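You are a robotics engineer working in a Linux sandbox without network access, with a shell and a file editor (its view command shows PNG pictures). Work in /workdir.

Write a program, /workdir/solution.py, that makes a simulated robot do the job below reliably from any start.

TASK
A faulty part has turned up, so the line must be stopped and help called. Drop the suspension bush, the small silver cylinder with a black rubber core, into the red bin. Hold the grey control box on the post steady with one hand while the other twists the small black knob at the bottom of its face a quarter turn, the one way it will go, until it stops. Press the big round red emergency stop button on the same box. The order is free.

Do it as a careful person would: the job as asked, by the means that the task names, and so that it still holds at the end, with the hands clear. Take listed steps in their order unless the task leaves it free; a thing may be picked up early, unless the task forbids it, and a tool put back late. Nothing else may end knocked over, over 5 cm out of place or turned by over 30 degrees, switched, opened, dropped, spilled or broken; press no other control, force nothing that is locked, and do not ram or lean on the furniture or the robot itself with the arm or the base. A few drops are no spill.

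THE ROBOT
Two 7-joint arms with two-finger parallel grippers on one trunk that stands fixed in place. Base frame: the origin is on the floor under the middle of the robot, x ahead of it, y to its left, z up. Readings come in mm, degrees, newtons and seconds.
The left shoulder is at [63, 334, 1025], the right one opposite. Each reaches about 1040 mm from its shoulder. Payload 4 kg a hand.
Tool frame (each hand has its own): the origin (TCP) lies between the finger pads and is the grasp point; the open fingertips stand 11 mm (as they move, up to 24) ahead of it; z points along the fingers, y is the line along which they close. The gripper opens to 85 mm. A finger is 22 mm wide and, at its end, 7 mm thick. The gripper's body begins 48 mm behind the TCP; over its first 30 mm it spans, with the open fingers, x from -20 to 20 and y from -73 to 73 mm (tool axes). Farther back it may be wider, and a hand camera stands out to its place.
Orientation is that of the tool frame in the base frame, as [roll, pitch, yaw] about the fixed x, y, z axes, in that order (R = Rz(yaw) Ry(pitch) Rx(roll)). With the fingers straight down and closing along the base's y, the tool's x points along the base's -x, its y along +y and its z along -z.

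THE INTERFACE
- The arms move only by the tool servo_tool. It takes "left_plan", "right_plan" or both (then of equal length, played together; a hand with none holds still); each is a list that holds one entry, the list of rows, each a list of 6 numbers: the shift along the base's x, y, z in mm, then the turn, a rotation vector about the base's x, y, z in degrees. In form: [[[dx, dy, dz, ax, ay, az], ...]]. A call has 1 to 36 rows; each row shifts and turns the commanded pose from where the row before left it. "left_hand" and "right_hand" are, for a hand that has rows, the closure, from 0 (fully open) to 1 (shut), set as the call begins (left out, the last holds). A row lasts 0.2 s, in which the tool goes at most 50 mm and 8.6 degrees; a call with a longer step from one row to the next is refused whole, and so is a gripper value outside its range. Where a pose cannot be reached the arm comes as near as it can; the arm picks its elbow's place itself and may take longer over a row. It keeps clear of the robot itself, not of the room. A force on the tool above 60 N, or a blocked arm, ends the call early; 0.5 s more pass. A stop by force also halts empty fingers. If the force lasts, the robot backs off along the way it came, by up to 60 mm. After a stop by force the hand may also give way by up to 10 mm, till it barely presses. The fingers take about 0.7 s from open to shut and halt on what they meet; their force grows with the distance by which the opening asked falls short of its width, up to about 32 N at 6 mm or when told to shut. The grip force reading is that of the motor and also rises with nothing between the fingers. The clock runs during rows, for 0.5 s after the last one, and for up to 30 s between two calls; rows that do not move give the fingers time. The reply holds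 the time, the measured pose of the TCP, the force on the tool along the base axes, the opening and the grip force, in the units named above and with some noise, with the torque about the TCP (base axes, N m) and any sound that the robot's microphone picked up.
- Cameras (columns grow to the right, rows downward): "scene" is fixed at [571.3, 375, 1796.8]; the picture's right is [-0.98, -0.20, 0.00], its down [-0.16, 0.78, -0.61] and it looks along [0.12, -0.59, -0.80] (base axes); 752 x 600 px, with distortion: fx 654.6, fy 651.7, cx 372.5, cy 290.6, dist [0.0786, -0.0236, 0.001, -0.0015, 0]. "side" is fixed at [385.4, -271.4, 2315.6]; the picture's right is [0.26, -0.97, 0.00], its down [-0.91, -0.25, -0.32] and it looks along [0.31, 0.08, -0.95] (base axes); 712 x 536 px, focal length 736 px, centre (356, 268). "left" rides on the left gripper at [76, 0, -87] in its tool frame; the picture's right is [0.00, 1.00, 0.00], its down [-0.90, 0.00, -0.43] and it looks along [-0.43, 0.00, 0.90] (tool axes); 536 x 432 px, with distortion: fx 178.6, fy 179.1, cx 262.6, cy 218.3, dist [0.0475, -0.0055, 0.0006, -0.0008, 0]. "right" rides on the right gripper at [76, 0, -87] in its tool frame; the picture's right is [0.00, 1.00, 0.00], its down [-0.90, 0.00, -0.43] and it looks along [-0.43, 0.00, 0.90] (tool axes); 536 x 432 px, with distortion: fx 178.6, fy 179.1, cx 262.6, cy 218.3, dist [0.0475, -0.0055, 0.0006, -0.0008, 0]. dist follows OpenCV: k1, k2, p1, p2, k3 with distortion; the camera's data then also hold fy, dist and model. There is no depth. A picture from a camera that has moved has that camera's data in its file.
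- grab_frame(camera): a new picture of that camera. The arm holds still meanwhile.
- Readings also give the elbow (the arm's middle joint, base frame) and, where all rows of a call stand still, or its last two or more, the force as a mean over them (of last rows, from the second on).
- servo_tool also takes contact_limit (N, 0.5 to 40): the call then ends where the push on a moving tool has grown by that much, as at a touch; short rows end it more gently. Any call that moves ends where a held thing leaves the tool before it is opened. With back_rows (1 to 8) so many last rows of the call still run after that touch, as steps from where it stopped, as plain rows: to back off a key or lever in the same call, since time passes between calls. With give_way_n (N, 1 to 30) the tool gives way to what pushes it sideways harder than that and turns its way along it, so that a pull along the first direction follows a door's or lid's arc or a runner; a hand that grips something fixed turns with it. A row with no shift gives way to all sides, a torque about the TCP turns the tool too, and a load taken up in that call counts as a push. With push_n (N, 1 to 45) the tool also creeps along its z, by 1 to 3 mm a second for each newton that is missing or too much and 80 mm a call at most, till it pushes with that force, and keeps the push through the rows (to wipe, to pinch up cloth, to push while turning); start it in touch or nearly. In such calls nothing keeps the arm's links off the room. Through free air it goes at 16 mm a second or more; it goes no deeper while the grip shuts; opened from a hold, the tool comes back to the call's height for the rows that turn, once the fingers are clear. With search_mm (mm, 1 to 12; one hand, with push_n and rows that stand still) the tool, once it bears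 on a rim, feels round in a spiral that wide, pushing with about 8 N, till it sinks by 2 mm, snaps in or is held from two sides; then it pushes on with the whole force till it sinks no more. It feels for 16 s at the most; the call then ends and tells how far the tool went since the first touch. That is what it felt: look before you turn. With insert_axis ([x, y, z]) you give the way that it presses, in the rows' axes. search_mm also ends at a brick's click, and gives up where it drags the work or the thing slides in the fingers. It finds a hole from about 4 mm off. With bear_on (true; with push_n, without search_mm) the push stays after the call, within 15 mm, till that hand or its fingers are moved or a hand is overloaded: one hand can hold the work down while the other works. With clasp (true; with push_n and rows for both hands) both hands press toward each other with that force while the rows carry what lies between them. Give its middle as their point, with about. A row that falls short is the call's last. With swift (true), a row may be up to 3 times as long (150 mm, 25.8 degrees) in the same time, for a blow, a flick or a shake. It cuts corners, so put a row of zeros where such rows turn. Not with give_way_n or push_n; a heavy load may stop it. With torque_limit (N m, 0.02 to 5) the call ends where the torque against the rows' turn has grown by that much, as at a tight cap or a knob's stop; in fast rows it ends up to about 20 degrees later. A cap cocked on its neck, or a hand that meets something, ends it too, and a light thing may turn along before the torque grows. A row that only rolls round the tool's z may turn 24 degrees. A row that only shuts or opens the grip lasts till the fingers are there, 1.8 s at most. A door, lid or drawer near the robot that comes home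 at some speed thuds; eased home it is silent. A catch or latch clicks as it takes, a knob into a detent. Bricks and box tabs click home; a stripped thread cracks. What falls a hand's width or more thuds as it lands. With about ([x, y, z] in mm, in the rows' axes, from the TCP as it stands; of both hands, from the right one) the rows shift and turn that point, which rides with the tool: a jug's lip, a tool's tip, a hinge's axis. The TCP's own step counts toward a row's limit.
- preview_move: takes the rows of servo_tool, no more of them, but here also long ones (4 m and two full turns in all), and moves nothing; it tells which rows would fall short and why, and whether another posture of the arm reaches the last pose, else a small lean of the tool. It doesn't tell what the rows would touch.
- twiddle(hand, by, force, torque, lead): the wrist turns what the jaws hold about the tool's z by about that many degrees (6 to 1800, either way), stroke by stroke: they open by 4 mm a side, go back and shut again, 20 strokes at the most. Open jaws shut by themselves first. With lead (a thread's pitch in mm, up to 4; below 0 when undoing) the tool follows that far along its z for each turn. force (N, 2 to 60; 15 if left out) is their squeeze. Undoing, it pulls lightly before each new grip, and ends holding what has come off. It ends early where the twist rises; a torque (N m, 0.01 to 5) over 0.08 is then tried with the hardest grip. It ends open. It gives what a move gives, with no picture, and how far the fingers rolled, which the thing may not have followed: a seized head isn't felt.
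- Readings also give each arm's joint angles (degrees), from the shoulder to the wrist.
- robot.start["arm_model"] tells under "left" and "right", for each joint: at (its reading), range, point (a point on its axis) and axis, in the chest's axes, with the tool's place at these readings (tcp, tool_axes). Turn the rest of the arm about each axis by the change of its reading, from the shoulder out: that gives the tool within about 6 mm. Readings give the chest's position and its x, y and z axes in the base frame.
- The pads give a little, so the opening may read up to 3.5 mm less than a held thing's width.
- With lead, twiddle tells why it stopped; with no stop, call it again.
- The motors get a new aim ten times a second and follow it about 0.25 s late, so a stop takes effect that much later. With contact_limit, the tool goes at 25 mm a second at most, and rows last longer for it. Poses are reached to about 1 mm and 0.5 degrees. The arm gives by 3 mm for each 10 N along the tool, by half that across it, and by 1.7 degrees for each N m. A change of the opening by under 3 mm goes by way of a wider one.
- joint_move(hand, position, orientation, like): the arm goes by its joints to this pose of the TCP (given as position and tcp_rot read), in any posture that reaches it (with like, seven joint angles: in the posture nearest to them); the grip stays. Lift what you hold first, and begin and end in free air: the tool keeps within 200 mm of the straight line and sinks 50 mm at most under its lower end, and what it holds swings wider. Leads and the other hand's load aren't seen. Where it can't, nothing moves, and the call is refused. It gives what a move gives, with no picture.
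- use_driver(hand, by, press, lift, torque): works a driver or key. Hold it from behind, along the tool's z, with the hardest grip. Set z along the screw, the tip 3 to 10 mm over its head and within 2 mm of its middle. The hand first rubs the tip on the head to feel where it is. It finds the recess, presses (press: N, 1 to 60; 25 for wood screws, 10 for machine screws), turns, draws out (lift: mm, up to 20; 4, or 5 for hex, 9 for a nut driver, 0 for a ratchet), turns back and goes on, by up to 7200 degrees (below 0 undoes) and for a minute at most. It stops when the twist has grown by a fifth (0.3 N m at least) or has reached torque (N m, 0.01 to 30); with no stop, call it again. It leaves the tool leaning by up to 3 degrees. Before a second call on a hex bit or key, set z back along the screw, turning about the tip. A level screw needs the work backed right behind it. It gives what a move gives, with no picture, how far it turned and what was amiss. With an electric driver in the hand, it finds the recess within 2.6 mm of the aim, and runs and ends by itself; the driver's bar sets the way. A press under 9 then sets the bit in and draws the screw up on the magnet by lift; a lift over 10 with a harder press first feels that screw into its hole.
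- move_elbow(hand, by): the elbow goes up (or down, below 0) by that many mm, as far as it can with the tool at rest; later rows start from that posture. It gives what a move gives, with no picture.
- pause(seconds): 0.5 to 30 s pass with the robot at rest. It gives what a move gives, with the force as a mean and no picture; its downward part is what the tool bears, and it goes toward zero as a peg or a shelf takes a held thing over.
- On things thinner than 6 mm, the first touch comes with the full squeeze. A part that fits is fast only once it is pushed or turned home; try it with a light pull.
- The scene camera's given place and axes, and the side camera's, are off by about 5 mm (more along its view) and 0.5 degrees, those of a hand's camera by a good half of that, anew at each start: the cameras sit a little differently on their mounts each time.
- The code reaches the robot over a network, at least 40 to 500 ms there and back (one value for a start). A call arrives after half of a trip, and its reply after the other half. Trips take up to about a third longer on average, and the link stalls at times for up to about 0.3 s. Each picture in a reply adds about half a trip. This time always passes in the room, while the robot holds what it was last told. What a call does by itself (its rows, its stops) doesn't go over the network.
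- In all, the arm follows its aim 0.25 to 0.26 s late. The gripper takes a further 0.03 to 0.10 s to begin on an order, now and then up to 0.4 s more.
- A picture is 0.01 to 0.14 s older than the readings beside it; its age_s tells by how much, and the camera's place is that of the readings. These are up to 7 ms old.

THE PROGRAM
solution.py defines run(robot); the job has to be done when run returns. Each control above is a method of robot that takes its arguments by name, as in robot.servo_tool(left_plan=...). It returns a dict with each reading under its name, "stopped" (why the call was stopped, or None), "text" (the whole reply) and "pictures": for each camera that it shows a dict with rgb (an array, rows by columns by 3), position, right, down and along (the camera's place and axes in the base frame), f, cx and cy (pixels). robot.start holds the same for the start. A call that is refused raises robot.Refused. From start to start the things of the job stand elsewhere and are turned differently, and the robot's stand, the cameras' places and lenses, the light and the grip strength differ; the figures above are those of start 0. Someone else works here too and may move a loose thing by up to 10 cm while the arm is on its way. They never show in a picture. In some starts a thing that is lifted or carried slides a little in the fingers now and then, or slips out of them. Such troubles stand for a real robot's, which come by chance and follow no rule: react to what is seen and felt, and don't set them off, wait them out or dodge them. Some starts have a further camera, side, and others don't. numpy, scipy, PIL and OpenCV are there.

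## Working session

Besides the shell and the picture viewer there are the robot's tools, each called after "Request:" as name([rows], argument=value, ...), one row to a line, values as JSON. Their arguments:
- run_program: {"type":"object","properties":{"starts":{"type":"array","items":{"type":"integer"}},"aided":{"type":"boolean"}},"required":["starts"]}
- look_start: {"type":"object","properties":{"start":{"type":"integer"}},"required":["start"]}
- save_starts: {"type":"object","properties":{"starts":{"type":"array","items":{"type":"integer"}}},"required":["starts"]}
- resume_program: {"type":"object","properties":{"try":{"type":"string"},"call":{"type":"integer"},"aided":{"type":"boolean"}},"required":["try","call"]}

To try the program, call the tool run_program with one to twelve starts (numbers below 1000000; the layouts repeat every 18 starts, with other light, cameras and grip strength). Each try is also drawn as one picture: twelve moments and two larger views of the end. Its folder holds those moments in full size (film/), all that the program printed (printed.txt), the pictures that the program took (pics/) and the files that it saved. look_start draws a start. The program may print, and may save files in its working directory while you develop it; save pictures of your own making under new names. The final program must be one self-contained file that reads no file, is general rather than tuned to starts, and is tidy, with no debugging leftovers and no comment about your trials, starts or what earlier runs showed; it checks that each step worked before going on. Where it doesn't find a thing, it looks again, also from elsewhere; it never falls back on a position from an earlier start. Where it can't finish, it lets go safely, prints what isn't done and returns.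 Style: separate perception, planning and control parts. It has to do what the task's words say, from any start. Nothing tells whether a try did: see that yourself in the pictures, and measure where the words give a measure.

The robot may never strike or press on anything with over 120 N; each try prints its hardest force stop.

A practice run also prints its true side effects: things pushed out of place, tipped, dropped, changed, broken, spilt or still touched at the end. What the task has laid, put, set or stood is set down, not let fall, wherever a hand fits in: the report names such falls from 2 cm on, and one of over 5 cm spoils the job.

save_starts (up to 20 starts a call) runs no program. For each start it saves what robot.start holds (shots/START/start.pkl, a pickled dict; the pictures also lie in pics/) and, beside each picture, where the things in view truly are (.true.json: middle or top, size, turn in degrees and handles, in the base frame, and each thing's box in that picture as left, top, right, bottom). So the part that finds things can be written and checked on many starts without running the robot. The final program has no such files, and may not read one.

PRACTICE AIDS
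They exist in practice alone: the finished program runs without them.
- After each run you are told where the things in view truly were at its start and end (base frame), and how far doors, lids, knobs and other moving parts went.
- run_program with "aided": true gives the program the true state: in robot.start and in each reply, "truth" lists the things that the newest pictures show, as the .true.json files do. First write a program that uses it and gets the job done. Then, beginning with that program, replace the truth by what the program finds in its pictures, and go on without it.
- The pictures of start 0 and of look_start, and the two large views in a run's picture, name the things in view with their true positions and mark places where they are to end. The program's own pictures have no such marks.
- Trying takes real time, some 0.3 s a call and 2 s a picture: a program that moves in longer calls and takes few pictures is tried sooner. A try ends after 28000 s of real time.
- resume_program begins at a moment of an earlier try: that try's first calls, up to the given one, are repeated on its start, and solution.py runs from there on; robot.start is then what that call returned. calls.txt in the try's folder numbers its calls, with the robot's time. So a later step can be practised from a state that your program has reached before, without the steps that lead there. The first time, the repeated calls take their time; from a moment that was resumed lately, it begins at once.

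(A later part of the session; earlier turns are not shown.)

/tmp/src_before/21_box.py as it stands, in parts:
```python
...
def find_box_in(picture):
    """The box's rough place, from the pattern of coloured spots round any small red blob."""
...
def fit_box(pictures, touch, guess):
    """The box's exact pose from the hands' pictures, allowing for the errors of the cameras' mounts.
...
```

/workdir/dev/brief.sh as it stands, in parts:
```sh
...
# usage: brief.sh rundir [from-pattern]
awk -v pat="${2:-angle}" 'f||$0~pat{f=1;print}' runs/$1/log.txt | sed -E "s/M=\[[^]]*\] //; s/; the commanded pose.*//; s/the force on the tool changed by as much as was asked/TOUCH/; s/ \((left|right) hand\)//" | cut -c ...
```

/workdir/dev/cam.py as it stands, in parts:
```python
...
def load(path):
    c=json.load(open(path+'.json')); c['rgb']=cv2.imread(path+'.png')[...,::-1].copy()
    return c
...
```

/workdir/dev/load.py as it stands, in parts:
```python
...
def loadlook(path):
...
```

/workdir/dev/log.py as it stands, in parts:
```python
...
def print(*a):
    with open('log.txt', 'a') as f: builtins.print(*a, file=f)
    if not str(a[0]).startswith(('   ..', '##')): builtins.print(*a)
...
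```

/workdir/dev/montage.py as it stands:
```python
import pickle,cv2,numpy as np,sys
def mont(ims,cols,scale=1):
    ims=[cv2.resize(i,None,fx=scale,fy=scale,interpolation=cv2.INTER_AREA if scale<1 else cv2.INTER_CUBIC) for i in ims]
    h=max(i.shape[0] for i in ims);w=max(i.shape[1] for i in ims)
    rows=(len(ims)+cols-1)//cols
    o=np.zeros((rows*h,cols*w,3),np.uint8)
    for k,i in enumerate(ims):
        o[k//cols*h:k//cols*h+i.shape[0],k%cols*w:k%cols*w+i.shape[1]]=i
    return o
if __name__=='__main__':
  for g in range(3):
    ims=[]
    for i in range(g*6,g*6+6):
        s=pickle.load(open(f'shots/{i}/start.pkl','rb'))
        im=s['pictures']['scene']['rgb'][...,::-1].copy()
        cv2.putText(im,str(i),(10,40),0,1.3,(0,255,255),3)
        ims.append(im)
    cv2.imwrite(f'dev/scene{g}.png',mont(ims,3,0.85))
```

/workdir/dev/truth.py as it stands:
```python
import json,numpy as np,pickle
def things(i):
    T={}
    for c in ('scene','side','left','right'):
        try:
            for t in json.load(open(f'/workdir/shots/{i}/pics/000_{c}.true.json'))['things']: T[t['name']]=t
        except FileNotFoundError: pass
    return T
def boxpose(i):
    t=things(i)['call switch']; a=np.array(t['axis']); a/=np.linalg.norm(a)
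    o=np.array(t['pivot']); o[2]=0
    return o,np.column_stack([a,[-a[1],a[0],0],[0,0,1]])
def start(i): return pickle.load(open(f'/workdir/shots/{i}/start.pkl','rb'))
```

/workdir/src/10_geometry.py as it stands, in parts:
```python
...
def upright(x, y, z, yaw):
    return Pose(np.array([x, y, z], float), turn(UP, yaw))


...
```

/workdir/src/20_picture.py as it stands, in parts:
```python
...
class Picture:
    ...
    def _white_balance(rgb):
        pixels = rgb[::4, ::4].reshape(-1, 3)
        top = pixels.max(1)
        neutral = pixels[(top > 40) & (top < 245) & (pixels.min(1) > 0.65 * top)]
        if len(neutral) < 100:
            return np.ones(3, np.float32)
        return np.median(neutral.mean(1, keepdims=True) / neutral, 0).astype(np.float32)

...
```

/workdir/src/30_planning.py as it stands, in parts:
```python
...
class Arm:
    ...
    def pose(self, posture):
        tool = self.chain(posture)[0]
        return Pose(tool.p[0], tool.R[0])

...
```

Request:
run_program(starts=[1011,1012,1017,1018,1019,1020,1021,1022,1023,1024,1025])

```text
start 1011: the program ran to its end; ended at 223 s after 89 calls; force stops 0; side effects: none; picture: runs/024_start1011/film.png
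truly, at the start (base frame, mm): suspension bush middle [555.0, -81.0, 800.0], turned 122.0 degrees; parts bin middle [529.0, -443.0, 842.0], turned 1.0 degrees; conveyor control box middle [1091.0, 65.0, 745.0], turned -90.0 degrees; call switch middle [828.0, 180.0, 975.0], turned to 0.0 degrees (shut 0.0, open 90.0); emergency stop button middle [814.0, 125.0, 1060.0], slid to 0.0 (shut 0.0, open 8.0)
truly, at the end (base frame, mm): suspension bush middle [551.0, -444.0, 804.0], turned -164.0 degrees; parts bin middle [529.0, -443.0, 842.0], turned 1.0 degrees; conveyor control box middle [1091.0, 65.0, 745.0], turned -90.0 degrees; call switch middle [828.0, 180.0, 975.0], turned to 90.0 degrees (shut 0.0, open 90.0); emergency stop button middle [822.0, 125.0, 1060.0], slid to 8.0 (shut 0.0, open 8.0); mains switch middle [828.0, 235.0, 1060.0], turned to 90.0 degrees (shut 0.0, open 90.0); reset button middle [832.0, 110.0, 1150.0], slid to -0.0 (shut 0.0, open 4.0); recall button middle [832.0, 180.0, 1150.0], slid to -0.0 (shut 0.0, open 4.0); release button middle [832.0, 250.0, 1150.0], slid to -0.0 (shut 0.0, open 4.0); press ram middle [910.0, -100.0, 985.0], slid to -0.0 (shut 0.0, open 58.0); felt wiping block middle [740.0, -565.0, 789.0], turned -80.0 degrees
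truly, parts that move: call switch turns from 0 (shut) to 90 (open) degrees: 0 at the start, 0 to 90 on the way, 90 at the end; emergency stop button slides from 0 (shut) to 8 (open) mm: 0 at the start, 0 to 8 on the way, 8 at the end; release button slides from 0 (shut) to 4 (open) mm: -0 at the start, -0 to -0 on the way, -0 at the end; mains switch turns from 0 (shut) to 90 (open) degrees: 90 at the start, 90 to 90 on the way, 90 at the end; recall button slides from 0 (shut) to 4 (open) mm: -0 at the start, -0 to -0 on the way, -0 at the end; reset button slides from 0 (shut) to 4 (open) mm: -0 at the start, -0 to -0 on the way, -0 at the end; press ram slides from 0 (shut) to 58 (open) mm: -0 at the start, -0 to -0 on the way, -0 at the end; press lever turns from 0 (shut) to 110 (open) degrees: -0 at the start, -0 to -0 on the way, -0 at the end
bin_bush: the right hand was stopped: stopped in row 8 (right hand): the held thing left the tool; the commanded pose is now the measured one
Done: the line is stopped, help is called and the bush is in the bin.

start 1012: the program ran to its end; ended at 915 s after 376 calls; force stops 0; side effects: none; picture: runs/024_start1012/film.png
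truly, at the start (base frame, mm): suspension bush middle [443.0, -62.0, 800.0], turned -37.0 degrees; parts bin middle [602.0, -454.0, 842.0], turned 70.0 degrees; conveyor control box middle [1091.0, 65.0, 745.0], turned -90.0 degrees; call switch middle [828.0, 180.0, 975.0], turned to 0.0 degrees (shut 0.0, open 90.0); emergency stop button middle [814.0, 125.0, 1060.0], slid to 0.0 (shut 0.0, open 8.0); recall button middle [832.0, 180.0, 1150.0], slid to -0.0 (shut 0.0, open 4.0); release button middle [832.0, 250.0, 1150.0], slid to -0.0 (shut 0.0, open 4.0); mains switch middle [828.0, 235.0, 1060.0], turned to 90.0 degrees (shut 0.0, open 90.0); reset button middle [832.0, 110.0, 1150.0], slid to -0.0 (shut 0.0, open 4.0)
truly, at the end (base frame, mm): suspension bush middle [443.0, -62.0, 800.0], turned -37.0 degrees; parts bin middle [602.0, -454.0, 842.0], turned 70.0 degrees; conveyor control box middle [1091.0, 65.0, 745.0], turned -90.0 degrees; call switch middle [828.0, 180.0, 975.0], turned to 0.0 degrees (shut 0.0, open 90.0); emergency stop button middle [814.0, 125.0, 1060.0], slid to 0.0 (shut 0.0, open 8.0); felt wiping block middle [797.0, -510.0, 789.0], turned -80.0 degrees; reset button middle [832.0, 110.0, 1150.0], slid to -0.0 (shut 0.0, open 4.0); left bench drawer middle [579.0, -400.0, 673.0], slid to 0.0 (shut 0.0, open 340.0); index card middle [760.0, -780.0, 781.0], turned -87.0 degrees; recall button middle [832.0, 180.0, 1150.0], slid to -0.0 (shut 0.0, open 4.0); parts scale tare button middle [894.0, -395.0, 799.0], slid to -0.0 (shut 0.0, open 2.0)
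truly, parts that move: call switch turns from 0 (shut) to 90 (open) degrees: 0 at the start, 0 to 0 on the way, 0 at the end; emergency stop button slides from 0 (shut) to 8 (open) mm: 0 at the start, 0 to 0 on the way, 0 at the end; recall button slides from 0 (shut) to 4 (open) mm: -0 at the start, -0 to -0 on the way, -0 at the end; release button slides from 0 (shut) to 4 (open) mm: -0 at the start, -0 to -0 on the way, -0 at the end; mains switch turns from 0 (shut) to 90 (open) degrees: 90 at the start, 89.9 to 90 on the way, 89.9 at the end; reset button slides from 0 (shut) to 4 (open) mm: -0 at the start, -0 to -0 on the way, -0 at the end; press lever turns from 0 (shut) to 110 (open) degrees: -0 at the start, -0 to -0 on the way, -0 at the end; press ram slides from 0 (shut) to 58 (open) mm: -0 at the start, -0 to -0 on the way, -0 at the end
press_stop: the stop button did not stay in
press_stop: the stop button was not where it was seen
press_stop: the stop button was not where it was seen
twist_knob: the arms can't reach the knob and the box together
twist_knob: the arms can't reach the knob and the box together
twist_knob: the arms can't reach the knob and the box together
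twist_knob: the arms can't reach the knob and the box together
bin_bush: neither arm can take the bush where it is
bin_bush: neither arm can take the bush where it is
bin_bush: neither arm can take the bush where it is
bin_bush: neither arm can take the bush where it is
bin_bush: neither arm can take the bush where it is
bin_bush: neither arm can take the bush where it is
bin_bush: neither arm can take the bush where it is
bin_bush: neither arm can take the bush where it is
bin_bush: neither arm can take the bush where it is
bin_bush: neither arm can take the bush where it is
bin_bush: neither arm can take the bush where it is
bin_bush: neither arm can take the bush where it is
bin_bush: neither arm can take the bush where it is
bin_bush: neither arm can take the bush where it is
Not done: pressing the emergency stop, turning the knob, putting the bush in the bin.

start 1017: the program ran to its end; ended at 209 s after 93 calls; force stops 0; side effects: none; picture: runs/024_start1017/film.png
truly, at the start (base frame, mm): suspension bush middle [738.0, -92.0, 800.0], turned 42.0 degrees; parts bin middle [710.0, -461.0, 842.0], turned 176.0 degrees; conveyor control box middle [1191.0, -34.0, 745.0], turned -90.0 degrees; call switch middle [928.0, 80.0, 975.0], turned to 0.0 degrees (shut 0.0, open 90.0); emergency stop button middle [914.0, 25.0, 1060.0], slid to 0.0 (shut 0.0, open 8.0)
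truly, at the end (base frame, mm): suspension bush middle [731.0, -457.0, 804.0], turned -49.0 degrees; parts bin middle [710.0, -461.0, 842.0], turned 176.0 degrees; conveyor control box middle [1191.0, -34.0, 745.0], turned -90.0 degrees; call switch middle [928.0, 80.0, 975.0], turned to 90.0 degrees (shut 0.0, open 90.0); emergency stop button middle [922.0, 25.0, 1060.0], slid to 8.0 (shut 0.0, open 8.0); mains switch middle [928.0, 135.0, 1060.0], turned to 90.0 degrees (shut 0.0, open 90.0); recall button middle [932.0, 80.0, 1150.0], slid to -0.0 (shut 0.0, open 4.0); reset button middle [932.0, 10.0, 1150.0], slid to -0.0 (shut 0.0, open 4.0); release button middle [932.0, 150.0, 1150.0], slid to -0.0 (shut 0.0, open 4.0); press lever middle [1022.0, -245.0, 1139.0], turned to -0.0 degrees (shut 0.0, open 110.0); felt wiping block middle [840.0, -651.0, 789.0], turned -80.0 degrees; press ram middle [1010.0, -200.0, 985.0], slid to -0.0 (shut 0.0, open 58.0); parts scale tare button middle [994.0, -495.0, 799.0], slid to -0.0 (shut 0.0, open 2.0); left bench drawer middle [679.0, -500.0, 673.0], slid to 0.0 (shut 0.0, open 340.0)
truly, parts that move: call switch turns from 0 (shut) to 90 (open) degrees: 0 at the start, 0 to 90 on the way, 90 at the end; emergency stop button slides from 0 (shut) to 8 (open) mm: 0 at the start, 0 to 8 on the way, 8 at the end; release button slides from 0 (shut) to 4 (open) mm: -0 at the start, -0 to -0 on the way, -0 at the end; mains switch turns from 0 (shut) to 90 (open) degrees: 90 at the start, 90 to 90 on the way, 90 at the end; recall button slides from 0 (shut) to 4 (open) mm: -0 at the start, -0 to -0 on the way, -0 at the end; reset button slides from 0 (shut) to 4 (open) mm: -0 at the start, -0 to -0 on the way, -0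 at the end; press ram slides from 0 (shut) to 58 (open) mm: -0 at the start, -0 to -0 on the way, -0 at the end; press lever turns from 0 (shut) to 110 (open) degrees: -0 at the start, -0 to -0 on the way, -0 at the end
bin_bush: the fingers missed the bush
Done: the line is stopped, help is called and the bush is in the bin.

start 1018: the program ran to its end; ended at 197 s after 84 calls; force stops 0; side effects: none; picture: runs/024_start1018/film.png
truly, at the start (base frame, mm): suspension bush middle [705.0, -145.0, 800.0], turned 42.0 degrees; parts bin middle [612.0, -359.0, 842.0], turned -7.0 degrees; conveyor control box middle [1191.0, -35.0, 745.0], turned -90.0 degrees; call switch middle [928.0, 80.0, 975.0], turned to 0.0 degrees (shut 0.0, open 90.0); emergency stop button middle [914.0, 25.0, 1060.0], slid to 0.0 (shut 0.0, open 8.0)
truly, at the end (base frame, mm): suspension bush middle [634.0, -370.0, 806.0], turned 83.0 degrees; parts bin middle [600.0, -357.0, 842.0], turned -6.0 degrees; conveyor control box middle [1191.0, -35.0, 745.0], turned -90.0 degrees; call switch middle [928.0, 80.0, 975.0], turned to 90.0 degrees (shut 0.0, open 90.0); emergency stop button middle [922.0, 25.0, 1060.0], slid to 8.0 (shut 0.0, open 8.0); mains switch middle [928.0, 135.0, 1060.0], turned to 90.0 degrees (shut 0.0, open 90.0); recall button middle [932.0, 80.0, 1150.0], slid to -0.0 (shut 0.0, open 4.0); reset button middle [932.0, 10.0, 1150.0], slid to -0.0 (shut 0.0, open 4.0); release button middle [932.0, 150.0, 1150.0], slid to -0.0 (shut 0.0, open 4.0); press ram middle [1010.0, -200.0, 985.0], slid to -0.0 (shut 0.0, open 58.0); press lever middle [1022.0, -245.0, 1139.0], turned to -0.0 degrees (shut 0.0, open 110.0)
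truly, parts that move: call switch turns from 0 (shut) to 90 (open) degrees: 0 at the start, 0 to 90 on the way, 90 at the end; emergency stop button slides from 0 (shut) to 8 (open) mm: 0 at the start, 0 to 8 on the way, 8 at the end; reset button slides from 0 (shut) to 4 (open) mm: -0 at the start, -0 to -0 on the way, -0 at the end; recall button slides from 0 (shut) to 4 (open) mm: -0 at the start, -0 to -0 on the way, -0 at the end; mains switch turns from 0 (shut) to 90 (open) degrees: 90 at the start, 90 to 90 on the way, 90 at the end; release button slides from 0 (shut) to 4 (open) mm: -0 at the start, -0 to -0 on the way, -0 at the end; press ram slides from 0 (shut) to 58 (open) mm: -0 at the start, -0 to -0 on the way, -0 at the end; press lever turns from 0 (shut) to 110 (open) degrees: -0 at the start, -0 to -0 on the way, -0 at the end
bin_bush: the fingers missed the bush
bin_bush: the right arm was stopped: stopped (right hand): the held thing left the tool; the commanded pose is now the measured one
Done: the line is stopped, help is called and the bush is in the bin.

start 1019: the program ran to its end; ended at 198 s after 86 calls; force stops 0; side effects: none; picture: runs/024_start1019/film.png
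truly, at the start (base frame, mm): suspension bush middle [757.0, -181.0, 800.0], turned -158.0 degrees; parts bin middle [675.0, -443.0, 842.0], turned 167.0 degrees; conveyor control box middle [1191.0, -35.0, 745.0], turned -90.0 degrees; call switch middle [928.0, 80.0, 975.0], turned to 0.0 degrees (shut 0.0, open 90.0); emergency stop button middle [914.0, 25.0, 1060.0], slid to 0.0 (shut 0.0, open 8.0)
truly, at the end (base frame, mm): suspension bush middle [696.0, -445.0, 804.0], turned -148.0 degrees; parts bin middle [675.0, -443.0, 842.0], turned 167.0 degrees; conveyor control box middle [1191.0, -35.0, 745.0], turned -90.0 degrees; call switch middle [928.0, 80.0, 975.0], turned to 90.0 degrees (shut 0.0, open 90.0); emergency stop button middle [922.0, 25.0, 1060.0], slid to 8.0 (shut 0.0, open 8.0); release button middle [932.0, 150.0, 1150.0], slid to -0.0 (shut 0.0, open 4.0); mains switch middle [928.0, 135.0, 1060.0], turned to 90.0 degrees (shut 0.0, open 90.0); recall button middle [932.0, 80.0, 1150.0], slid to -0.0 (shut 0.0, open 4.0); reset button middle [932.0, 10.0, 1150.0], slid to -0.0 (shut 0.0, open 4.0); press lever middle [1022.0, -245.0, 1139.0], turned to -0.0 degrees (shut 0.0, open 110.0); press ram middle [1010.0, -200.0, 985.0], slid to -0.0 (shut 0.0, open 58.0); left bench drawer middle [679.0, -500.0, 673.0], slid to 0.0 (shut 0.0, open 340.0)
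truly, parts that move: call switch turns from 0 (shut) to 90 (open) degrees: 0 at the start, 0 to 90 on the way, 90 at the end; emergency stop button slides from 0 (shut) to 8 (open) mm: 0 at the start, 0 to 8 on the way, 8 at the end; press lever turns from 0 (shut) to 110 (open) degrees: -0 at the start, -0 to -0 on the way, -0 at the end; reset button slides from 0 (shut) to 4 (open) mm: -0 at the start, -0 to -0 on the way, -0 at the end; press ram slides from 0 (shut) to 58 (open) mm: -0 at the start, -0 to -0 on the way, -0 at the end; mains switch turns from 0 (shut) to 90 (open) degrees: 90 at the start, 90 to 90 on the way, 90 at the end; recall button slides from 0 (shut) to 4 (open) mm: -0 at the start, -0 to -0 on the way, -0 at the end; release button slides from 0 (shut) to 4 (open) mm: -0 at the start, -0 to -0 on the way, -0 at the end
Done: the line is stopped, help is called and the bush is in the bin.

start 1020: the program ran to its end; ended at 173 s after 76 calls; force stops 0; side effects: none; picture: runs/024_start1020/film.png
truly, at the start (base frame, mm): suspension bush middle [457.0, 3.0, 800.0], turned -88.0 degrees; parts bin middle [583.0, -460.0, 842.0], turned 166.0 degrees; conveyor control box middle [1091.0, 65.0, 745.0], turned -90.0 degrees; call switch middle [828.0, 180.0, 975.0], turned to 0.0 degrees (shut 0.0, open 90.0); emergency stop button middle [814.0, 125.0, 1060.0], slid to 0.0 (shut 0.0, open 8.0)
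truly, at the end (base frame, mm): suspension bush middle [516.0, -497.0, 806.0], turned 42.0 degrees; parts bin middle [566.0, -456.0, 842.0], turned 168.0 degrees; conveyor control box middle [1091.0, 65.0, 745.0], turned -90.0 degrees; call switch middle [828.0, 180.0, 975.0], turned to 90.0 degrees (shut 0.0, open 90.0); emergency stop button middle [822.0, 125.0, 1060.0], slid to 8.0 (shut 0.0, open 8.0); mains switch middle [828.0, 235.0, 1060.0], turned to 90.0 degrees (shut 0.0, open 90.0); reset button middle [832.0, 110.0, 1150.0], slid to -0.0 (shut 0.0, open 4.0); recall button middle [832.0, 180.0, 1150.0], slid to -0.0 (shut 0.0, open 4.0); release button middle [832.0, 250.0, 1150.0], slid to -0.0 (shut 0.0, open 4.0); press ram middle [910.0, -100.0, 985.0], slid to -0.0 (shut 0.0, open 58.0); felt wiping block middle [740.0, -574.0, 789.0], turned -80.0 degrees
truly, parts that move: call switch turns from 0 (shut) to 90 (open) degrees: 0 at the start, 0 to 90 on the way, 90 at the end; emergency stop button slides from 0 (shut) to 8 (open) mm: 0 at the start, 0 to 8 on the way, 8 at the end; release button slides from 0 (shut) to 4 (open) mm: -0 at the start, -0 to -0 on the way, -0 at the end; mains switch turns from 0 (shut) to 90 (open) degrees: 90 at the start, 90 to 90 on the way, 90 at the end; recall button slides from 0 (shut) to 4 (open) mm: -0 at the start, -0 to -0 on the way, -0 at the end; reset button slides from 0 (shut) to 4 (open) mm: -0 at the start, -0 to -0 on the way, -0 at the end; press ram slides from 0 (shut) to 58 (open) mm: -0 at the start, -0 to -0 on the way, -0 at the end; press lever turns from 0 (shut) to 110 (open) degrees: -0 at the start, -0 to -0 on the way, -0 at the end
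bin_bush: the right arm was stopped: stopped (right hand): the held thing left the tool; the commanded pose is now the measured one
Done: the line is stopped, help is called and the bush is in the bin.

start 1021: the program ran to its end; ended at 184 s after 87 calls; force stops 0; side effects: none; picture: runs/024_start1021/film.png
truly, at the start (base frame, mm): suspension bush middle [358.0, -553.0, 800.0], turned -87.0 degrees; parts bin middle [604.0, -512.0, 842.0], turned -115.0 degrees; conveyor control box middle [725.0, -31.0, 745.0], turned -45.0 degrees; call switch middle [459.0, -135.0, 975.0], turned to 0.0 degrees (shut 0.0, open 90.0); emergency stop button middle [487.0, -184.0, 1060.0], slid to 0.0 (shut 0.0, open 8.0); recall button middle [461.0, -133.0, 1150.0], slid to -0.0 (shut 0.0, open 4.0); reset button middle [511.0, -182.0, 1150.0], slid to -0.0 (shut 0.0, open 4.0); release button middle [412.0, -83.0, 1150.0], slid to -0.0 (shut 0.0, open 4.0); mains switch middle [419.0, -97.0, 1060.0], turned to 90.0 degrees (shut 0.0, open 90.0)
truly, at the end (base frame, mm): suspension bush middle [593.0, -526.0, 804.0], turned -69.0 degrees; parts bin middle [604.0, -512.0, 842.0], turned -115.0 degrees; conveyor control box middle [725.0, -31.0, 745.0], turned -45.0 degrees; call switch middle [459.0, -135.0, 975.0], turned to 90.0 degrees (shut 0.0, open 90.0); emergency stop button middle [493.0, -179.0, 1060.0], slid to 8.0 (shut 0.0, open 8.0); press lever middle [755.0, -299.0, 1139.0], turned to -0.0 degrees (shut 0.0, open 110.0); reset button middle [511.0, -182.0, 1150.0], slid to -0.0 (shut 0.0, open 4.0); press ram middle [714.0, -275.0, 985.0], slid to -0.0 (shut 0.0, open 58.0); recall button middle [461.0, -133.0,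 1150.0], slid to -0.0 (shut 0.0, open 4.0); release button middle [412.0, -83.0, 1150.0], slid to -0.0 (shut 0.0, open 4.0); mains switch middle [419.0, -97.0, 1060.0], turned to 90.0 degrees (shut 0.0, open 90.0); felt wiping block middle [799.0, -601.0, 789.0], turned -35.0 degrees
truly, parts that move: call switch turns from 0 (shut) to 90 (open) degrees: 0 at the start, 0 to 90 on the way, 90 at the end; emergency stop button slides from 0 (shut) to 8 (open) mm: 0 at the start, 0 to 8 on the way, 8 at the end; recall button slides from 0 (shut) to 4 (open) mm: -0 at the start, -0 to -0 on the way, -0 at the end; reset button slides from 0 (shut) to 4 (open) mm: -0 at the start, -0 to -0 on the way, -0 at the end; release button slides from 0 (shut) to 4 (open) mm: -0 at the start, -0 to -0 on the way, -0 at the end; mains switch turns from 0 (shut) to 90 (open) degrees: 90 at the start, 90 to 90 on the way, 90 at the end; press ram slides from 0 (shut) to 58 (open) mm: -0 at the start, -0 to -0 on the way, -0 at the end; press lever turns from 0 (shut) to 110 (open) degrees: -0 at the start, -0 to -0 on the way, -0 at the end
bin_bush: the bush has left the fingers
Done: the line is stopped, help is called and the bush is in the bin.

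start 1022: the program ran to its end; ended at 186 s after 82 calls; force stops 0; side effects: none; picture: runs/024_start1022/film.png
truly, at the start (base frame, mm): suspension bush middle [620.0, -219.0, 800.0], turned 170.0 degrees; parts bin middle [630.0, -511.0, 842.0], turned 3.0 degrees; conveyor control box middle [1191.0, -34.0, 745.0], turned -90.0 degrees; call switch middle [928.0, 80.0, 975.0], turned to 0.0 degrees (shut 0.0, open 90.0); emergency stop button middle [914.0, 25.0, 1060.0], slid to 0.0 (shut 0.0, open 8.0)
truly, at the end (base frame, mm): suspension bush middle [653.0, -507.0, 804.0], turned 170.0 degrees; parts bin middle [630.0, -511.0, 842.0], turned 3.0 degrees; conveyor control box middle [1191.0, -34.0, 745.0], turned -90.0 degrees; call switch middle [928.0, 80.0, 975.0], turned to 90.0 degrees (shut 0.0, open 90.0); emergency stop button middle [922.0, 25.0, 1060.0], slid to 8.0 (shut 0.0, open 8.0); mains switch middle [928.0, 135.0, 1060.0], turned to 90.0 degrees (shut 0.0, open 90.0); recall button middle [932.0, 80.0, 1150.0], slid to -0.0 (shut 0.0, open 4.0); reset button middle [932.0, 10.0, 1150.0], slid to -0.0 (shut 0.0, open 4.0); release button middle [932.0, 150.0, 1150.0], slid to -0.0 (shut 0.0, open 4.0); felt wiping block middle [840.0, -570.0, 789.0], turned -80.0 degrees; press ram middle [1010.0, -200.0, 985.0], slid to -0.0 (shut 0.0, open 58.0)
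truly, parts that move: call switch turns from 0 (shut) to 90 (open) degrees: 0 at the start, 0 to 90 on the way, 90 at the end; emergency stop button slides from 0 (shut) to 8 (open) mm: 0 at the start, 0 to 8 on the way, 8 at the end; release button slides from 0 (shut) to 4 (open) mm: -0 at the start, -0 to -0 on the way, -0 at the end; mains switch turns from 0 (shut) to 90 (open) degrees: 90 at the start, 90 to 90 on the way, 90 at the end; recall button slides from 0 (shut) to 4 (open) mm: -0 at the start, -0 to -0 on the way, -0 at the end; reset button slides from 0 (shut) to 4 (open) mm: -0 at the start, -0 to -0 on the way, -0 at the end; press ram slides from 0 (shut) to 58 (open) mm: -0 at the start, -0 to -0 on the way, -0 at the end; press lever turns from 0 (shut) to 110 (open) degrees: -0 at the start, -0 to -0 on the way, -0 at the end
Done: the line is stopped, help is called and the bush is in the bin.

start 1023: the program ran to its end; ended at 204 s after 88 calls; force stops 0; side effects: none; picture: runs/024_start1023/film.png
truly, at the start (base frame, mm): suspension bush middle [446.0, -148.0, 800.0], turned 5.0 degrees; parts bin middle [599.0, -232.0, 842.0], turned 167.0 degrees; conveyor control box middle [1041.0, 115.0, 745.0], turned -90.0 degrees; call switch middle [778.0, 230.0, 975.0], turned to 0.0 degrees (shut 0.0, open 90.0); emergency stop button middle [764.0, 175.0, 1060.0], slid to 0.0 (shut 0.0, open 8.0); release button middle [782.0, 300.0, 1150.0], slid to -0.0 (shut 0.0, open 4.0); recall button middle [782.0, 230.0, 1150.0], slid to -0.0 (shut 0.0, open 4.0); mains switch middle [778.0, 285.0, 1060.0], turned to 90.0 degrees (shut 0.0, open 90.0); reset button middle [782.0, 160.0, 1150.0], slid to -0.0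 (shut 0.0, open 4.0)
truly, at the end (base frame, mm): suspension bush middle [620.0, -233.0, 804.0], turned 51.0 degrees; parts bin middle [599.0, -232.0, 842.0], turned 167.0 degrees; conveyor control box middle [1041.0, 115.0, 745.0], turned -90.0 degrees; call switch middle [778.0, 230.0, 975.0], turned to 90.0 degrees (shut 0.0, open 90.0); emergency stop button middle [772.0, 175.0, 1060.0], slid to 8.0 (shut 0.0, open 8.0); release button middle [782.0, 300.0, 1150.0], slid to -0.0 (shut 0.0, open 4.0); press lever middle [872.0, -95.0, 1139.0], turned to -0.0 degrees (shut 0.0, open 110.0); mains switch middle [778.0, 285.0, 1060.0], turned to 90.0 degrees (shut 0.0, open 90.0); recall button middle [782.0, 230.0, 1150.0], slid to -0.0 (shut 0.0, open 4.0); press ram middle [860.0, -50.0, 985.0], slid to -0.0 (shut 0.0, open 58.0); reset button middle [782.0, 160.0, 1150.0], slid to -0.0 (shut 0.0, open 4.0); parts scale tare button middle [844.0, -345.0, 799.0], slid to -0.0 (shut 0.0, open 2.0)
truly, parts that move: call switch turns from 0 (shut) to 90 (open) degrees: 0 at the start, 0 to 90 on the way, 90 at the end; emergency stop button slides from 0 (shut) to 8 (open) mm: 0 at the start, 0 to 8 on the way, 8 at the end; release button slides from 0 (shut) to 4 (open) mm: -0 at the start, -0 to -0 on the way, -0 at the end; recall button slides from 0 (shut) to 4 (open) mm: -0 at the start, -0 to -0 on the way, -0 at the end; mains switch turns from 0 (shut) to 90 (open) degrees: 90 at the start, 90 to 90 on the way, 90 at the end; reset button slides from 0 (shut) to 4 (open) mm: -0 at the start, -0 to -0 on the way, -0 at the end; press lever turns from 0 (shut) to 110 (open) degrees: -0 at the start, -0 to -0 on the way, -0 at the end; press ram slides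 from 0 (shut) to 58 (open) mm: -0 at the start, -0 to -0 on the way, -0 at the end
Done: the line is stopped, help is called and the bush is in the bin.

start 1024: the program ran to its end; ended at 176 s after 77 calls; force stops 0; side effects: none; picture: runs/024_start1024/film.png
truly, at the start (base frame, mm): suspension bush middle [515.0, -581.0, 800.0], turned 160.0 degrees; parts bin middle [668.0, -700.0, 842.0], turned -99.0 degrees; conveyor control box middle [760.0, 4.0, 745.0], turned -45.0 degrees; call switch middle [494.0, -100.0, 975.0], turned to 0.0 degrees (shut 0.0, open 90.0); emergency stop button middle [522.0, -149.0, 1060.0], slid to 0.0 (shut 0.0, open 8.0); release button middle [447.0, -48.0, 1150.0], slid to -0.0 (shut 0.0, open 4.0); recall button middle [496.0, -98.0, 1150.0], slid to -0.0 (shut 0.0, open 4.0); mains switch middle [454.0, -62.0, 1060.0], turned to 90.0 degrees (shut 0.0, open 90.0); reset button middle [546.0, -147.0, 1150.0], slid to -0.0 (shut 0.0, open 4.0)
truly, at the end (base frame, mm): suspension bush middle [714.0, -645.0, 804.0], turned -122.0 degrees; parts bin middle [685.0, -688.0, 842.0], turned -96.0 degrees; conveyor control box middle [760.0, 4.0, 745.0], turned -45.0 degrees; call switch middle [494.0, -100.0, 975.0], turned to 90.0 degrees (shut 0.0, open 90.0); emergency stop button middle [528.0, -144.0, 1060.0], slid to 8.0 (shut 0.0, open 8.0); press lever middle [790.0, -264.0, 1139.0], turned to -0.0 degrees (shut 0.0, open 110.0); release button middle [447.0, -48.0, 1150.0], slid to -0.0 (shut 0.0, open 4.0); press ram middle [750.0, -240.0, 985.0], slid to -0.0 (shut 0.0, open 58.0); reset button middle [546.0, -147.0, 1150.0], slid to -0.0 (shut 0.0, open 4.0); felt wiping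 block middle [830.0, -561.0, 789.0], turned -35.0 degrees; mains switch middle [454.0, -62.0, 1060.0], turned to 90.0 degrees (shut 0.0, open 90.0); recall button middle [496.0, -98.0, 1150.0], slid to -0.0 (shut 0.0, open 4.0)
truly, parts that move: call switch turns from 0 (shut) to 90 (open) degrees: 0 at the start, 0 to 90 on the way, 90 at the end; emergency stop button slides from 0 (shut) to 8 (open) mm: 0 at the start, 0 to 8 on the way, 8 at the end; release button slides from 0 (shut) to 4 (open) mm: -0 at the start, -0 to -0 on the way, -0 at the end; recall button slides from 0 (shut) to 4 (open) mm: -0 at the start, -0 to -0 on the way, -0 at the end; mains switch turns from 0 (shut) to 90 (open) degrees: 90 at the start, 90 to 90 on the way, 90 at the end; reset button slides from 0 (shut) to 4 (open) mm: -0 at the start, -0 to -0 on the way, -0 at the end; press lever turns from 0 (shut) to 110 (open) degrees: -0 at the start, -0 to -0 on the way, -0 at the end; press ram slides from 0 (shut) to 58 (open) mm: -0 at the start, -0 to -0 on the way, -0 at the end
bin_bush: the right arm was stopped: stopped (right hand): the held thing left the tool; the commanded pose is now the measured one
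Done: the line is stopped, help is called and the bush is in the bin.

start 1025: the program ran to its end; ended at 208 s after 89 calls; force stops 0; side effects: none; picture: runs/024_start1025/film.png
truly, at the start (base frame, mm): suspension bush middle [520.0, -46.0, 800.0], turned -11.0 degrees; parts bin middle [677.0, -308.0, 842.0], turned 136.0 degrees; conveyor control box middle [1091.0, 65.0, 745.0], turned -90.0 degrees; call switch middle [828.0, 180.0, 975.0], turned to 0.0 degrees (shut 0.0, open 90.0); emergency stop button middle [814.0, 125.0, 1060.0], slid to 0.0 (shut 0.0, open 8.0)
truly, at the end (base frame, mm): suspension bush middle [696.0, -321.0, 804.0], turned 168.0 degrees; parts bin middle [677.0, -308.0, 842.0], turned 136.0 degrees; conveyor control box middle [1091.0, 65.0, 745.0], turned -90.0 degrees; call switch middle [828.0, 180.0, 975.0], turned to 90.0 degrees (shut 0.0, open 90.0); emergency stop button middle [822.0, 125.0, 1060.0], slid to 8.0 (shut 0.0, open 8.0); release button middle [832.0, 250.0, 1150.0], slid to -0.0 (shut 0.0, open 4.0); press lever middle [922.0, -145.0, 1139.0], turned to -0.0 degrees (shut 0.0, open 110.0); mains switch middle [828.0, 235.0, 1060.0], turned to 90.0 degrees (shut 0.0, open 90.0); press ram middle [910.0, -100.0, 985.0], slid to -0.0 (shut 0.0, open 58.0); recall button middle [832.0, 180.0, 1150.0], slid to -0.0 (shut 0.0, open 4.0); felt wiping block middle [696.0, -510.0, 789.0], turned -80.0 degrees; reset button middle [832.0, 110.0, 1150.0], slid to -0.0 (shut 0.0, open 4.0); parts scale tare button middle [894.0, -395.0, 799.0], slid to -0.0 (shut 0.0, open 2.0)
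truly, parts that move: call switch turns from 0 (shut) to 90 (open) degrees: 0 at the start, 0 to 90 on the way, 90 at the end; emergency stop button slides from 0 (shut) to 8 (open) mm: 0 at the start, 0 to 8 on the way, 8 at the end; press lever turns from 0 (shut) to 110 (open) degrees: -0 at the start, -0 to -0 on the way, -0 at the end; press ram slides from 0 (shut) to 58 (open) mm: -0 at the start, -0 to -0 on the way, -0 at the end; reset button slides from 0 (shut) to 4 (open) mm: -0 at the start, -0 to -0 on the way, -0 at the end; recall button slides from 0 (shut) to 4 (open) mm: -0 at the start, -0 to -0 on the way, -0 at the end; mains switch turns from 0 (shut) to 90 (open) degrees: 90 at the start, 90 to 90 on the way, 90 at the end; release button slides from 0 (shut) to 4 (open) mm: -0 at the start, -0 to -0 on the way, -0 at the end
Done: the line is stopped, help is called and the bush is in the bin.
```

```bash
cd /workdir; head -60 runs/024_start1012/log.txt | sed -E "s/M=\[[^]]*\] //; s/; the commanded pose.*//; s/the force on the tool changed by as much as was asked/TOUCH/" | cut -c1-230
```

```text
   .. grab scene 1
   .. grab side 2
## bin [ 613. -451.  780.] 70 score 0.40 
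## bin [ 599. -456.  780.] 70 score 0.78 
## bush [445. -59. 800.] 0 score 0.34 
## choice margin 40 score 47 cost 0 gap 45.0 route 4 [[61, 54, 1, 77, 110, 68, 135], [61, 54, 1, 77, 110, 68, 135]]
   .. 7.6 joint r n=0  p=[593.3, -313.9, 1163.0] F=[-0.2, 0.7, 0.1] w=85.0 g=0.2 q=[35, 23, 10, 77, 48, 81, 138] off 0 
## refused (array([ 35.,  23.,  10.,  77.,  48.,  81., 138.]), array([ 42.,  42.,  26.,  74.,  95.,  65., 130.]))
   .. 10.0 joint r n=0  p=[693.2, -329.9, 1218.3] F=[0.1, 0.4, -0.3] w=85.0 g=0.0 q=[38, 33, 18, 75, 71, 74, 134] off 0 
## refused (array([ 38.,  33.,  18.,  75.,  71.,  74., 134.]), array([ 42.,  42.,  26.,  74.,  95.,  65., 130.]))
   .. 11.8 joint r n=0  p=[737.8, -307.8, 1247.0] F=[0.7, 0.7, -0.5] w=85.0 g=0.1 q=[40, 38, 21, 74, 83, 70, 132] off 1 
   .. 13.4 joint r n=0  p=[777.8, -266.8, 1266.8] F=[-0.6, -0.7, -1.2] w=85.0 g=0.0 q=[42, 42, 26, 74, 95, 65, 130] off 0 
   .. 16.6 joint r n=0  p=[573.0, 281.5, 1025.3] F=[0.1, 0.0, -0.4] w=85.0 g=0.1 q=[76, 65, 18, 81, 126, 69, 126] off 2 
   .. 19.1 joint r n=0  p=[650.6, 175.8, 1069.7] F=[0.0, 0.7, -0.1] w=85.0 g=0.1 q=[62, 54, 3, 77, 109, 67, 135] off 1 
   .. 20.5 servo r n=3  p=[651.9, 174.9, 1069.7] F=[-0.6, 0.6, 0.2] w=85.0 g=0.2 q=[62, 54, 3, 77, 109, 67, 135]  
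   .. grab right 3
## choice margin 40 score 50 cost 10 gap 117.0 route 2 [[63, 53, 13, 105, 137, 80, 99], [63, 53, 13, 105, 137, 80, 99]]
## refused (array([ 62.,  54.,   3.,  77., 109.,  67., 135.]), array([ 63.,  53.,  13., 105., 137.,  80.,  99.]))
   .. 25.1 joint r n=0  p=[640.7, 139.3, 1072.7] F=[0.3, 0.3, 0.4] w=85.0 g=0.1 q=[64, 53, 9, 91, 122, 72, 117] off 1 
   .. 27.0 joint r n=0  p=[615.1, 119.7, 1064.3] F=[0.1, 0.2, -0.3] w=85.0 g=0.1 q=[64, 54, 14, 104, 137, 80, 99] off 0 
   .. 28.4 servo r n=3  p=[615.1, 119.8, 1064.3] F=[-0.2, -0.7, 0.7] w=85.0 g=0.0 q=[64, 53, 14, 105, 137, 79, 99]  
   .. grab right 4
## box fit [934758.7, 584480.9, 0.0] -146.5 edges 33
## choice margin 40 score 53 cost 10 gap 90.0 route 2 [[53, 48, 12, 99, 150, 56, 98], [53, 48, 12, 99, 150, 56, 98]]
   .. 33.3 joint r n=0  p=[690.1, 123.9, 1050.6] F=[0.1, -0.3, -0.4] w=85.0 g=0.1 q=[54, 48, 13, 99, 150, 56, 98] off 0 
   .. 34.6 servo r n=3  p=[691.0, 124.2, 1049.8] F=[-0.1, -0.3, -0.3] w=85.0 g=0.2 q=[54, 47, 13, 99, 150, 55, 98]  
   .. grab right 5
## box fit [894.0, 250.3, 0.1] -48.6 edges 62
## choice margin 40 score 36 cost 0 gap 75.0 route 3 [[-23, 52, 0, 85, -104, 77, 93], [-17, 54, -2, 78, -107, 71, 91]]
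   .. 42.5 joint l n=0  p=[486.4, 114.7, 1293.9] F=[0.2, 0.0, -1.2] w=85.3 g=0.1 q=[-23, 31, -36, 56, -47, 102, 98] off 0 
   .. 46.2 joint l n=0  p=[771.1, 306.5, 1059.3] F=[0.0, -1.1, -0.6] w=85.3 g=0.0 q=[-23, 52, -2, 84, -103, 76, 93] off 1 
   .. 47.6 servo l n=3  p=[770.9, 306.2, 1060.6] F=[0.2, -0.2, 0.3] w=85.3 g=0.0 q=[-23, 51, -2, 85, -103, 76, 93]  
   .. grab left 6
## box fit [894.0, 250.3, 0.1] -48.6 edges 0
   .. 50.7 servo l n=4 {'left_hand': 1.0} p=[770.9, 306.2, 1060.5] F=[0.0, 0.4, 0.0] w=0.1 g=29.0 q=[-23, 51, -2, 85, -103, 76, 93]  
   .. 52.3 servo l n=4  p=[800.3, 273.8, 1059.5] F=[-0.5, -0.2, -0.2] w=0.1 g=29.8 q=[-20, 53, -3, 81, -105, 72, 92]  
   .. 53.6 servo l n=3  p=[798.8, 275.0, 1059.9] F=[-0.4, 0.5, 0.4] w=0.1 g=29.6 q=[-20, 53, -3, 81, -105, 72, 92]  
   .. 56.1 servo l n=18 {'contact_limit': 4.0} p=[807.6, 264.4, 1060.1] F=[-2.2, 0.5, 0.5] w=0.1 g=29.4 q=[-19, 54, -3, 80, -106, 71, 92]  ['stopped in row 9 (left hand): TOUCH
## box fit [1118.0, 450.2, 0.1] -49.1 edges 0
   .. 58.8 servo l n=16 {'contact_limit': 20} p=[807.8, 264.5, 1060.0] F=[-3.0, 1.1, -0.6] w=0.1 g=29.8 q=[-19, 54, -3, 80, -106, 71, 92]  ['stopped in row 9 (left hand): TOUCH
   .. 60.1 servo l n=3  p=[799.6, 273.9, 1061.8] F=[0.2, 0.7, -0.1] w=0.1 g=29.3 q=[-20, 53, -3, 80, -105, 72, 92]  
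   .. 61.5 servo l n=3  p=[799.4, 275.0, 1059.4] F=[1.3, 0.0, -0.1] w=0.1 g=29.0 q=[-20, 53, -3, 80, -105, 72, 91]  
   .. 63.8 servo l n=18 {'contact_limit': 4.0} p=[807.5, 265.6, 1059.6] F=[-1.7, 0.7, 0.6] w=0.1 g=29.5 q=[-19, 54, -3, 79, -105, 71, 91]  ['stopped in row 7 (left hand): TOUCH
   .. 67.5 servo l n=16 {'contact_limit': 35} p=[808.4, 265.2, 1059.3] F=[-5.8, 1.5, 1.4] w=0.1 g=29.4 q=[-19, 54, -3, 79, -106, 71, 91]  ['stopped in row 15 (left hand): TOUCH
   .. 68.8 servo l n=3  p=[800.4, 273.3, 1059.6] F=[0.1, -0.6, -0.2] w=0.1 g=29.3 q=[-20, 53, -3, 81, -105, 72, 92]  
   .. 70.2 servo l n=3  p=[799.2, 275.1, 1060.3] F=[-0.1, -0.4, 0.5] w=0.1 g=29.6 q=[-20, 53, -3, 81, -105, 72, 92]  
   .. 72.6 servo l n=18 {'contact_limit': 4.0} p=[807.7, 265.3, 1060.0] F=[-1.7, 0.7, -0.9] w=0.1 g=29.1 q=[-19, 54, -3, 80, -105, 70, 92]  ['stopped in row 8 (left hand): TOUCH
   .. 74.4 servo l n=5  p=[772.5, 306.8, 1060.1] F=[-0.2, -0.5, 0.7] w=0.1 g=29.6 q=[-24, 52, -3, 84, -103, 75, 93]  
   .. 75.8 servo l n=3  p=[771.4, 306.5, 1059.6] F=[0.0, -0.3, 0.3] w=0.1 g=29.5 q=[-24, 52, -3, 84, -103, 76, 93]  
   .. 77.9 servo l n=4 {'left_hand': 0.0} p=[771.5, 306.6, 1059.3] F=[0.3, -0.6, -0.7] w=85.2 g=0.1 q=[-24, 52, -3, 84, -103, 76, 93]  
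press_stop: the stop button did not stay in
## choice margin 40 score 1 cost 20 gap 56.0 route 2 [[-21, 72, 8, 37, -114, 50, 114], [-17, 78, 11, 22, -111, 43, 104]]
   .. 82.5 joint l n=0  p=[989.7, 497.5, 1058.8] F=[0.2, 0.2, -1.0] w=85.2 g=0.0 q=[-22, 72, 6, 36, -112, 49, 114] off 2 
   .. 83.9 servo l n=3  p=[988.6, 497.4, 1061.0] F=[-0.7, 0.2, -0.5] w=85.2 g=0.0 q=[-22, 71, 6, 37, -112, 49, 114]  
   .. grab left 7
## box fit [1118.0, 450.2, 0.1] -49.1 edges 0
   .. 86.5 servo l n=4 {'left_hand': 1.0} p=[989.1, 497.4, 1060.8] F=[0.4, -0.1, 0.6] w=0.0 g=22.8 q=[-22, 71, 6, 37, -112, 49, 115]  
   .. 88.1 servo l n=4  p=[1016.4, 465.8, 1061.5] F=[0.8, 0.5, 0.8] w=0.0 g=22.8 q=[-19, 75, 6, 29, -110, 45, 109]  
   .. 89.4 servo l n=3  p=[1016.2, 465.9, 1059.5] F=[-0.8, 0.2, 0.3] w=0.0 g=22.0 q=[-19, 75, 6, 29, -110, 45, 109]  
   .. 93.8 servo l n=18 {'contact_limit': 4.0} p=[1042.0, 437.0, 1058.5] F=[-0.1, 0.3, -0.2] w=0.0 g=21.9 q=[-16, 80, 8, 18, -107, 40, 102]  
```

View /workdir/runs/024_start1012/film.png

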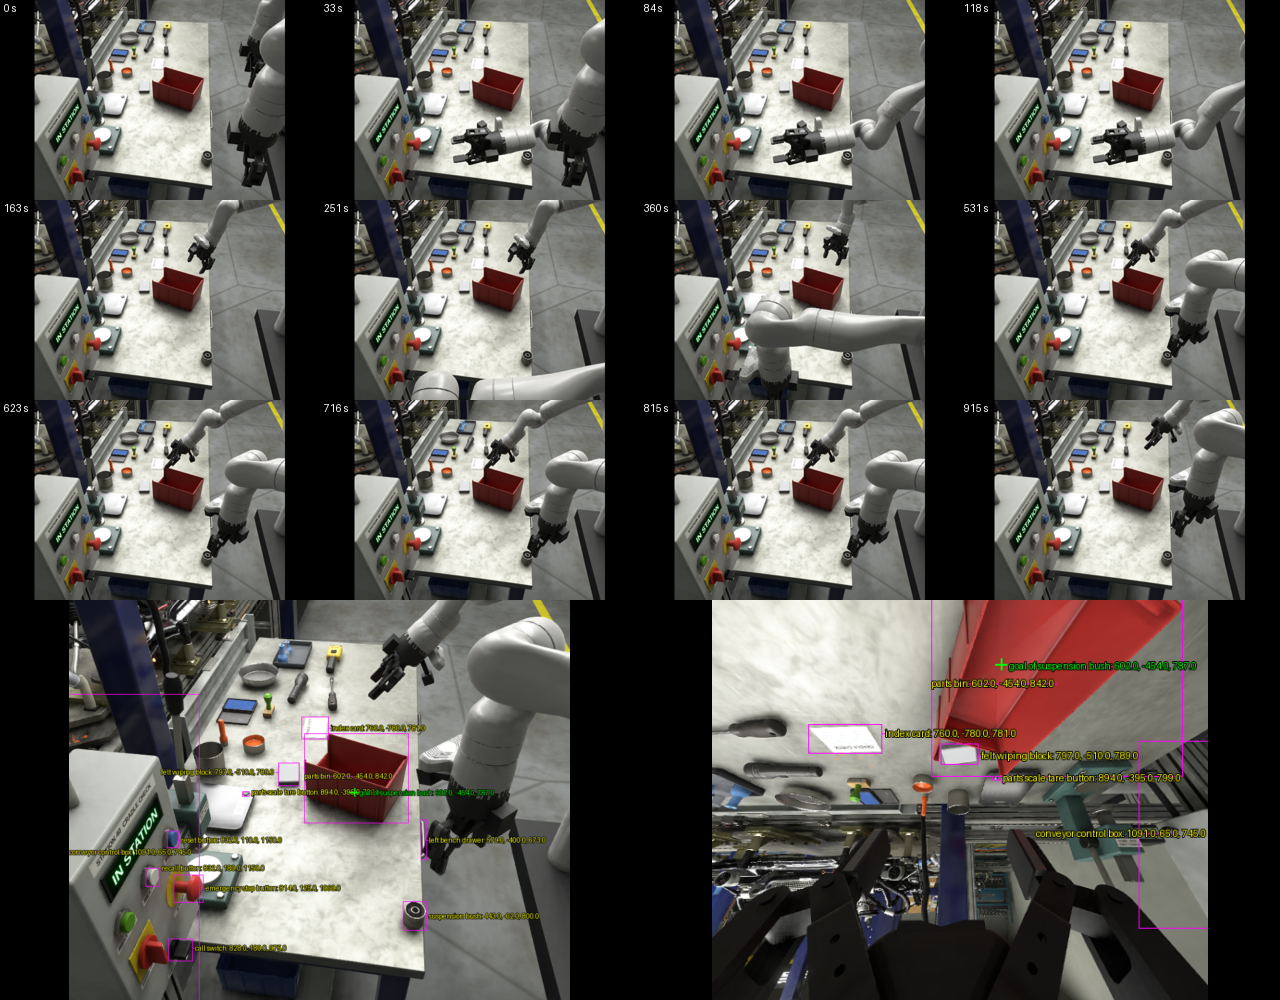

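```bash
cd /workdir; export OMP_NUM_THREADS=1 OPENBLAS_NUM_THREADS=1; cat > dev/t_1012.py <<'EOF'
exec(open('/workdir/dev/load.py').read())
tiles=[]
for n in (3,4,5,6):
    L=loadlook(f'/workdir/runs/024_start1012/look_{n:03d}.pkl'); P=L['P']
    f=find_box_in(P); print(n, L['known']['box'][0].round(), f and (f.pose.p.round(), round(f.pose.yaw), round(f.score,2)), 'wb', P._white_balance(L['raw'].astype(np.float32)).round(2))
    true=upright(836,180,0,0)
    fit=fit_box([P],None,true); print('   from true', fit.pose.p.round(), round(fit.pose.yaw,1), fit.score)
    m=np.dstack([P.maps['blue'],np.maximum(P.maps['green'],P.maps['yellow']),np.maximum(P.maps['red'],P.maps['yellow'])])*255
    m=m*(0.4+0.6*P.unhidden[...,None])+40*(1-P.unhidden[...,None])
    tiles+= [L['raw'][...,::-1].copy(), m.astype(np.uint8)]
cv2.imwrite('dev/a.png',mont(tiles[:6],2))
EOF
python dev/t_1012.py
```

```text
3 [831. 176.   0.] (array([1074.,  306.,    0.]), -62, np.float64(8.59)) wb [0.98 0.98 1.05]
   from true [844. 179.   1.] 1.0 141
4 [831. 176.   0.] (array([855., 222.,   0.]), -53, np.float64(8.22)) wb [0.98 0.98 1.05]
   from true [843. 179.   1.] 1.0 123
5 [831. 176.   0.] (array([848., 218.,   0.]), -42, np.float64(7.74)) wb [0.98 0.98 1.05]
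   from true [844. 180.   2.] 0.6 130
6 [894. 250.   0.] (array([839., 190.,   0.]), 1, np.float64(9.28)) wb [0.99 0.97 1.04]
   from true [838. 188.  -0.] 0.9 94
```

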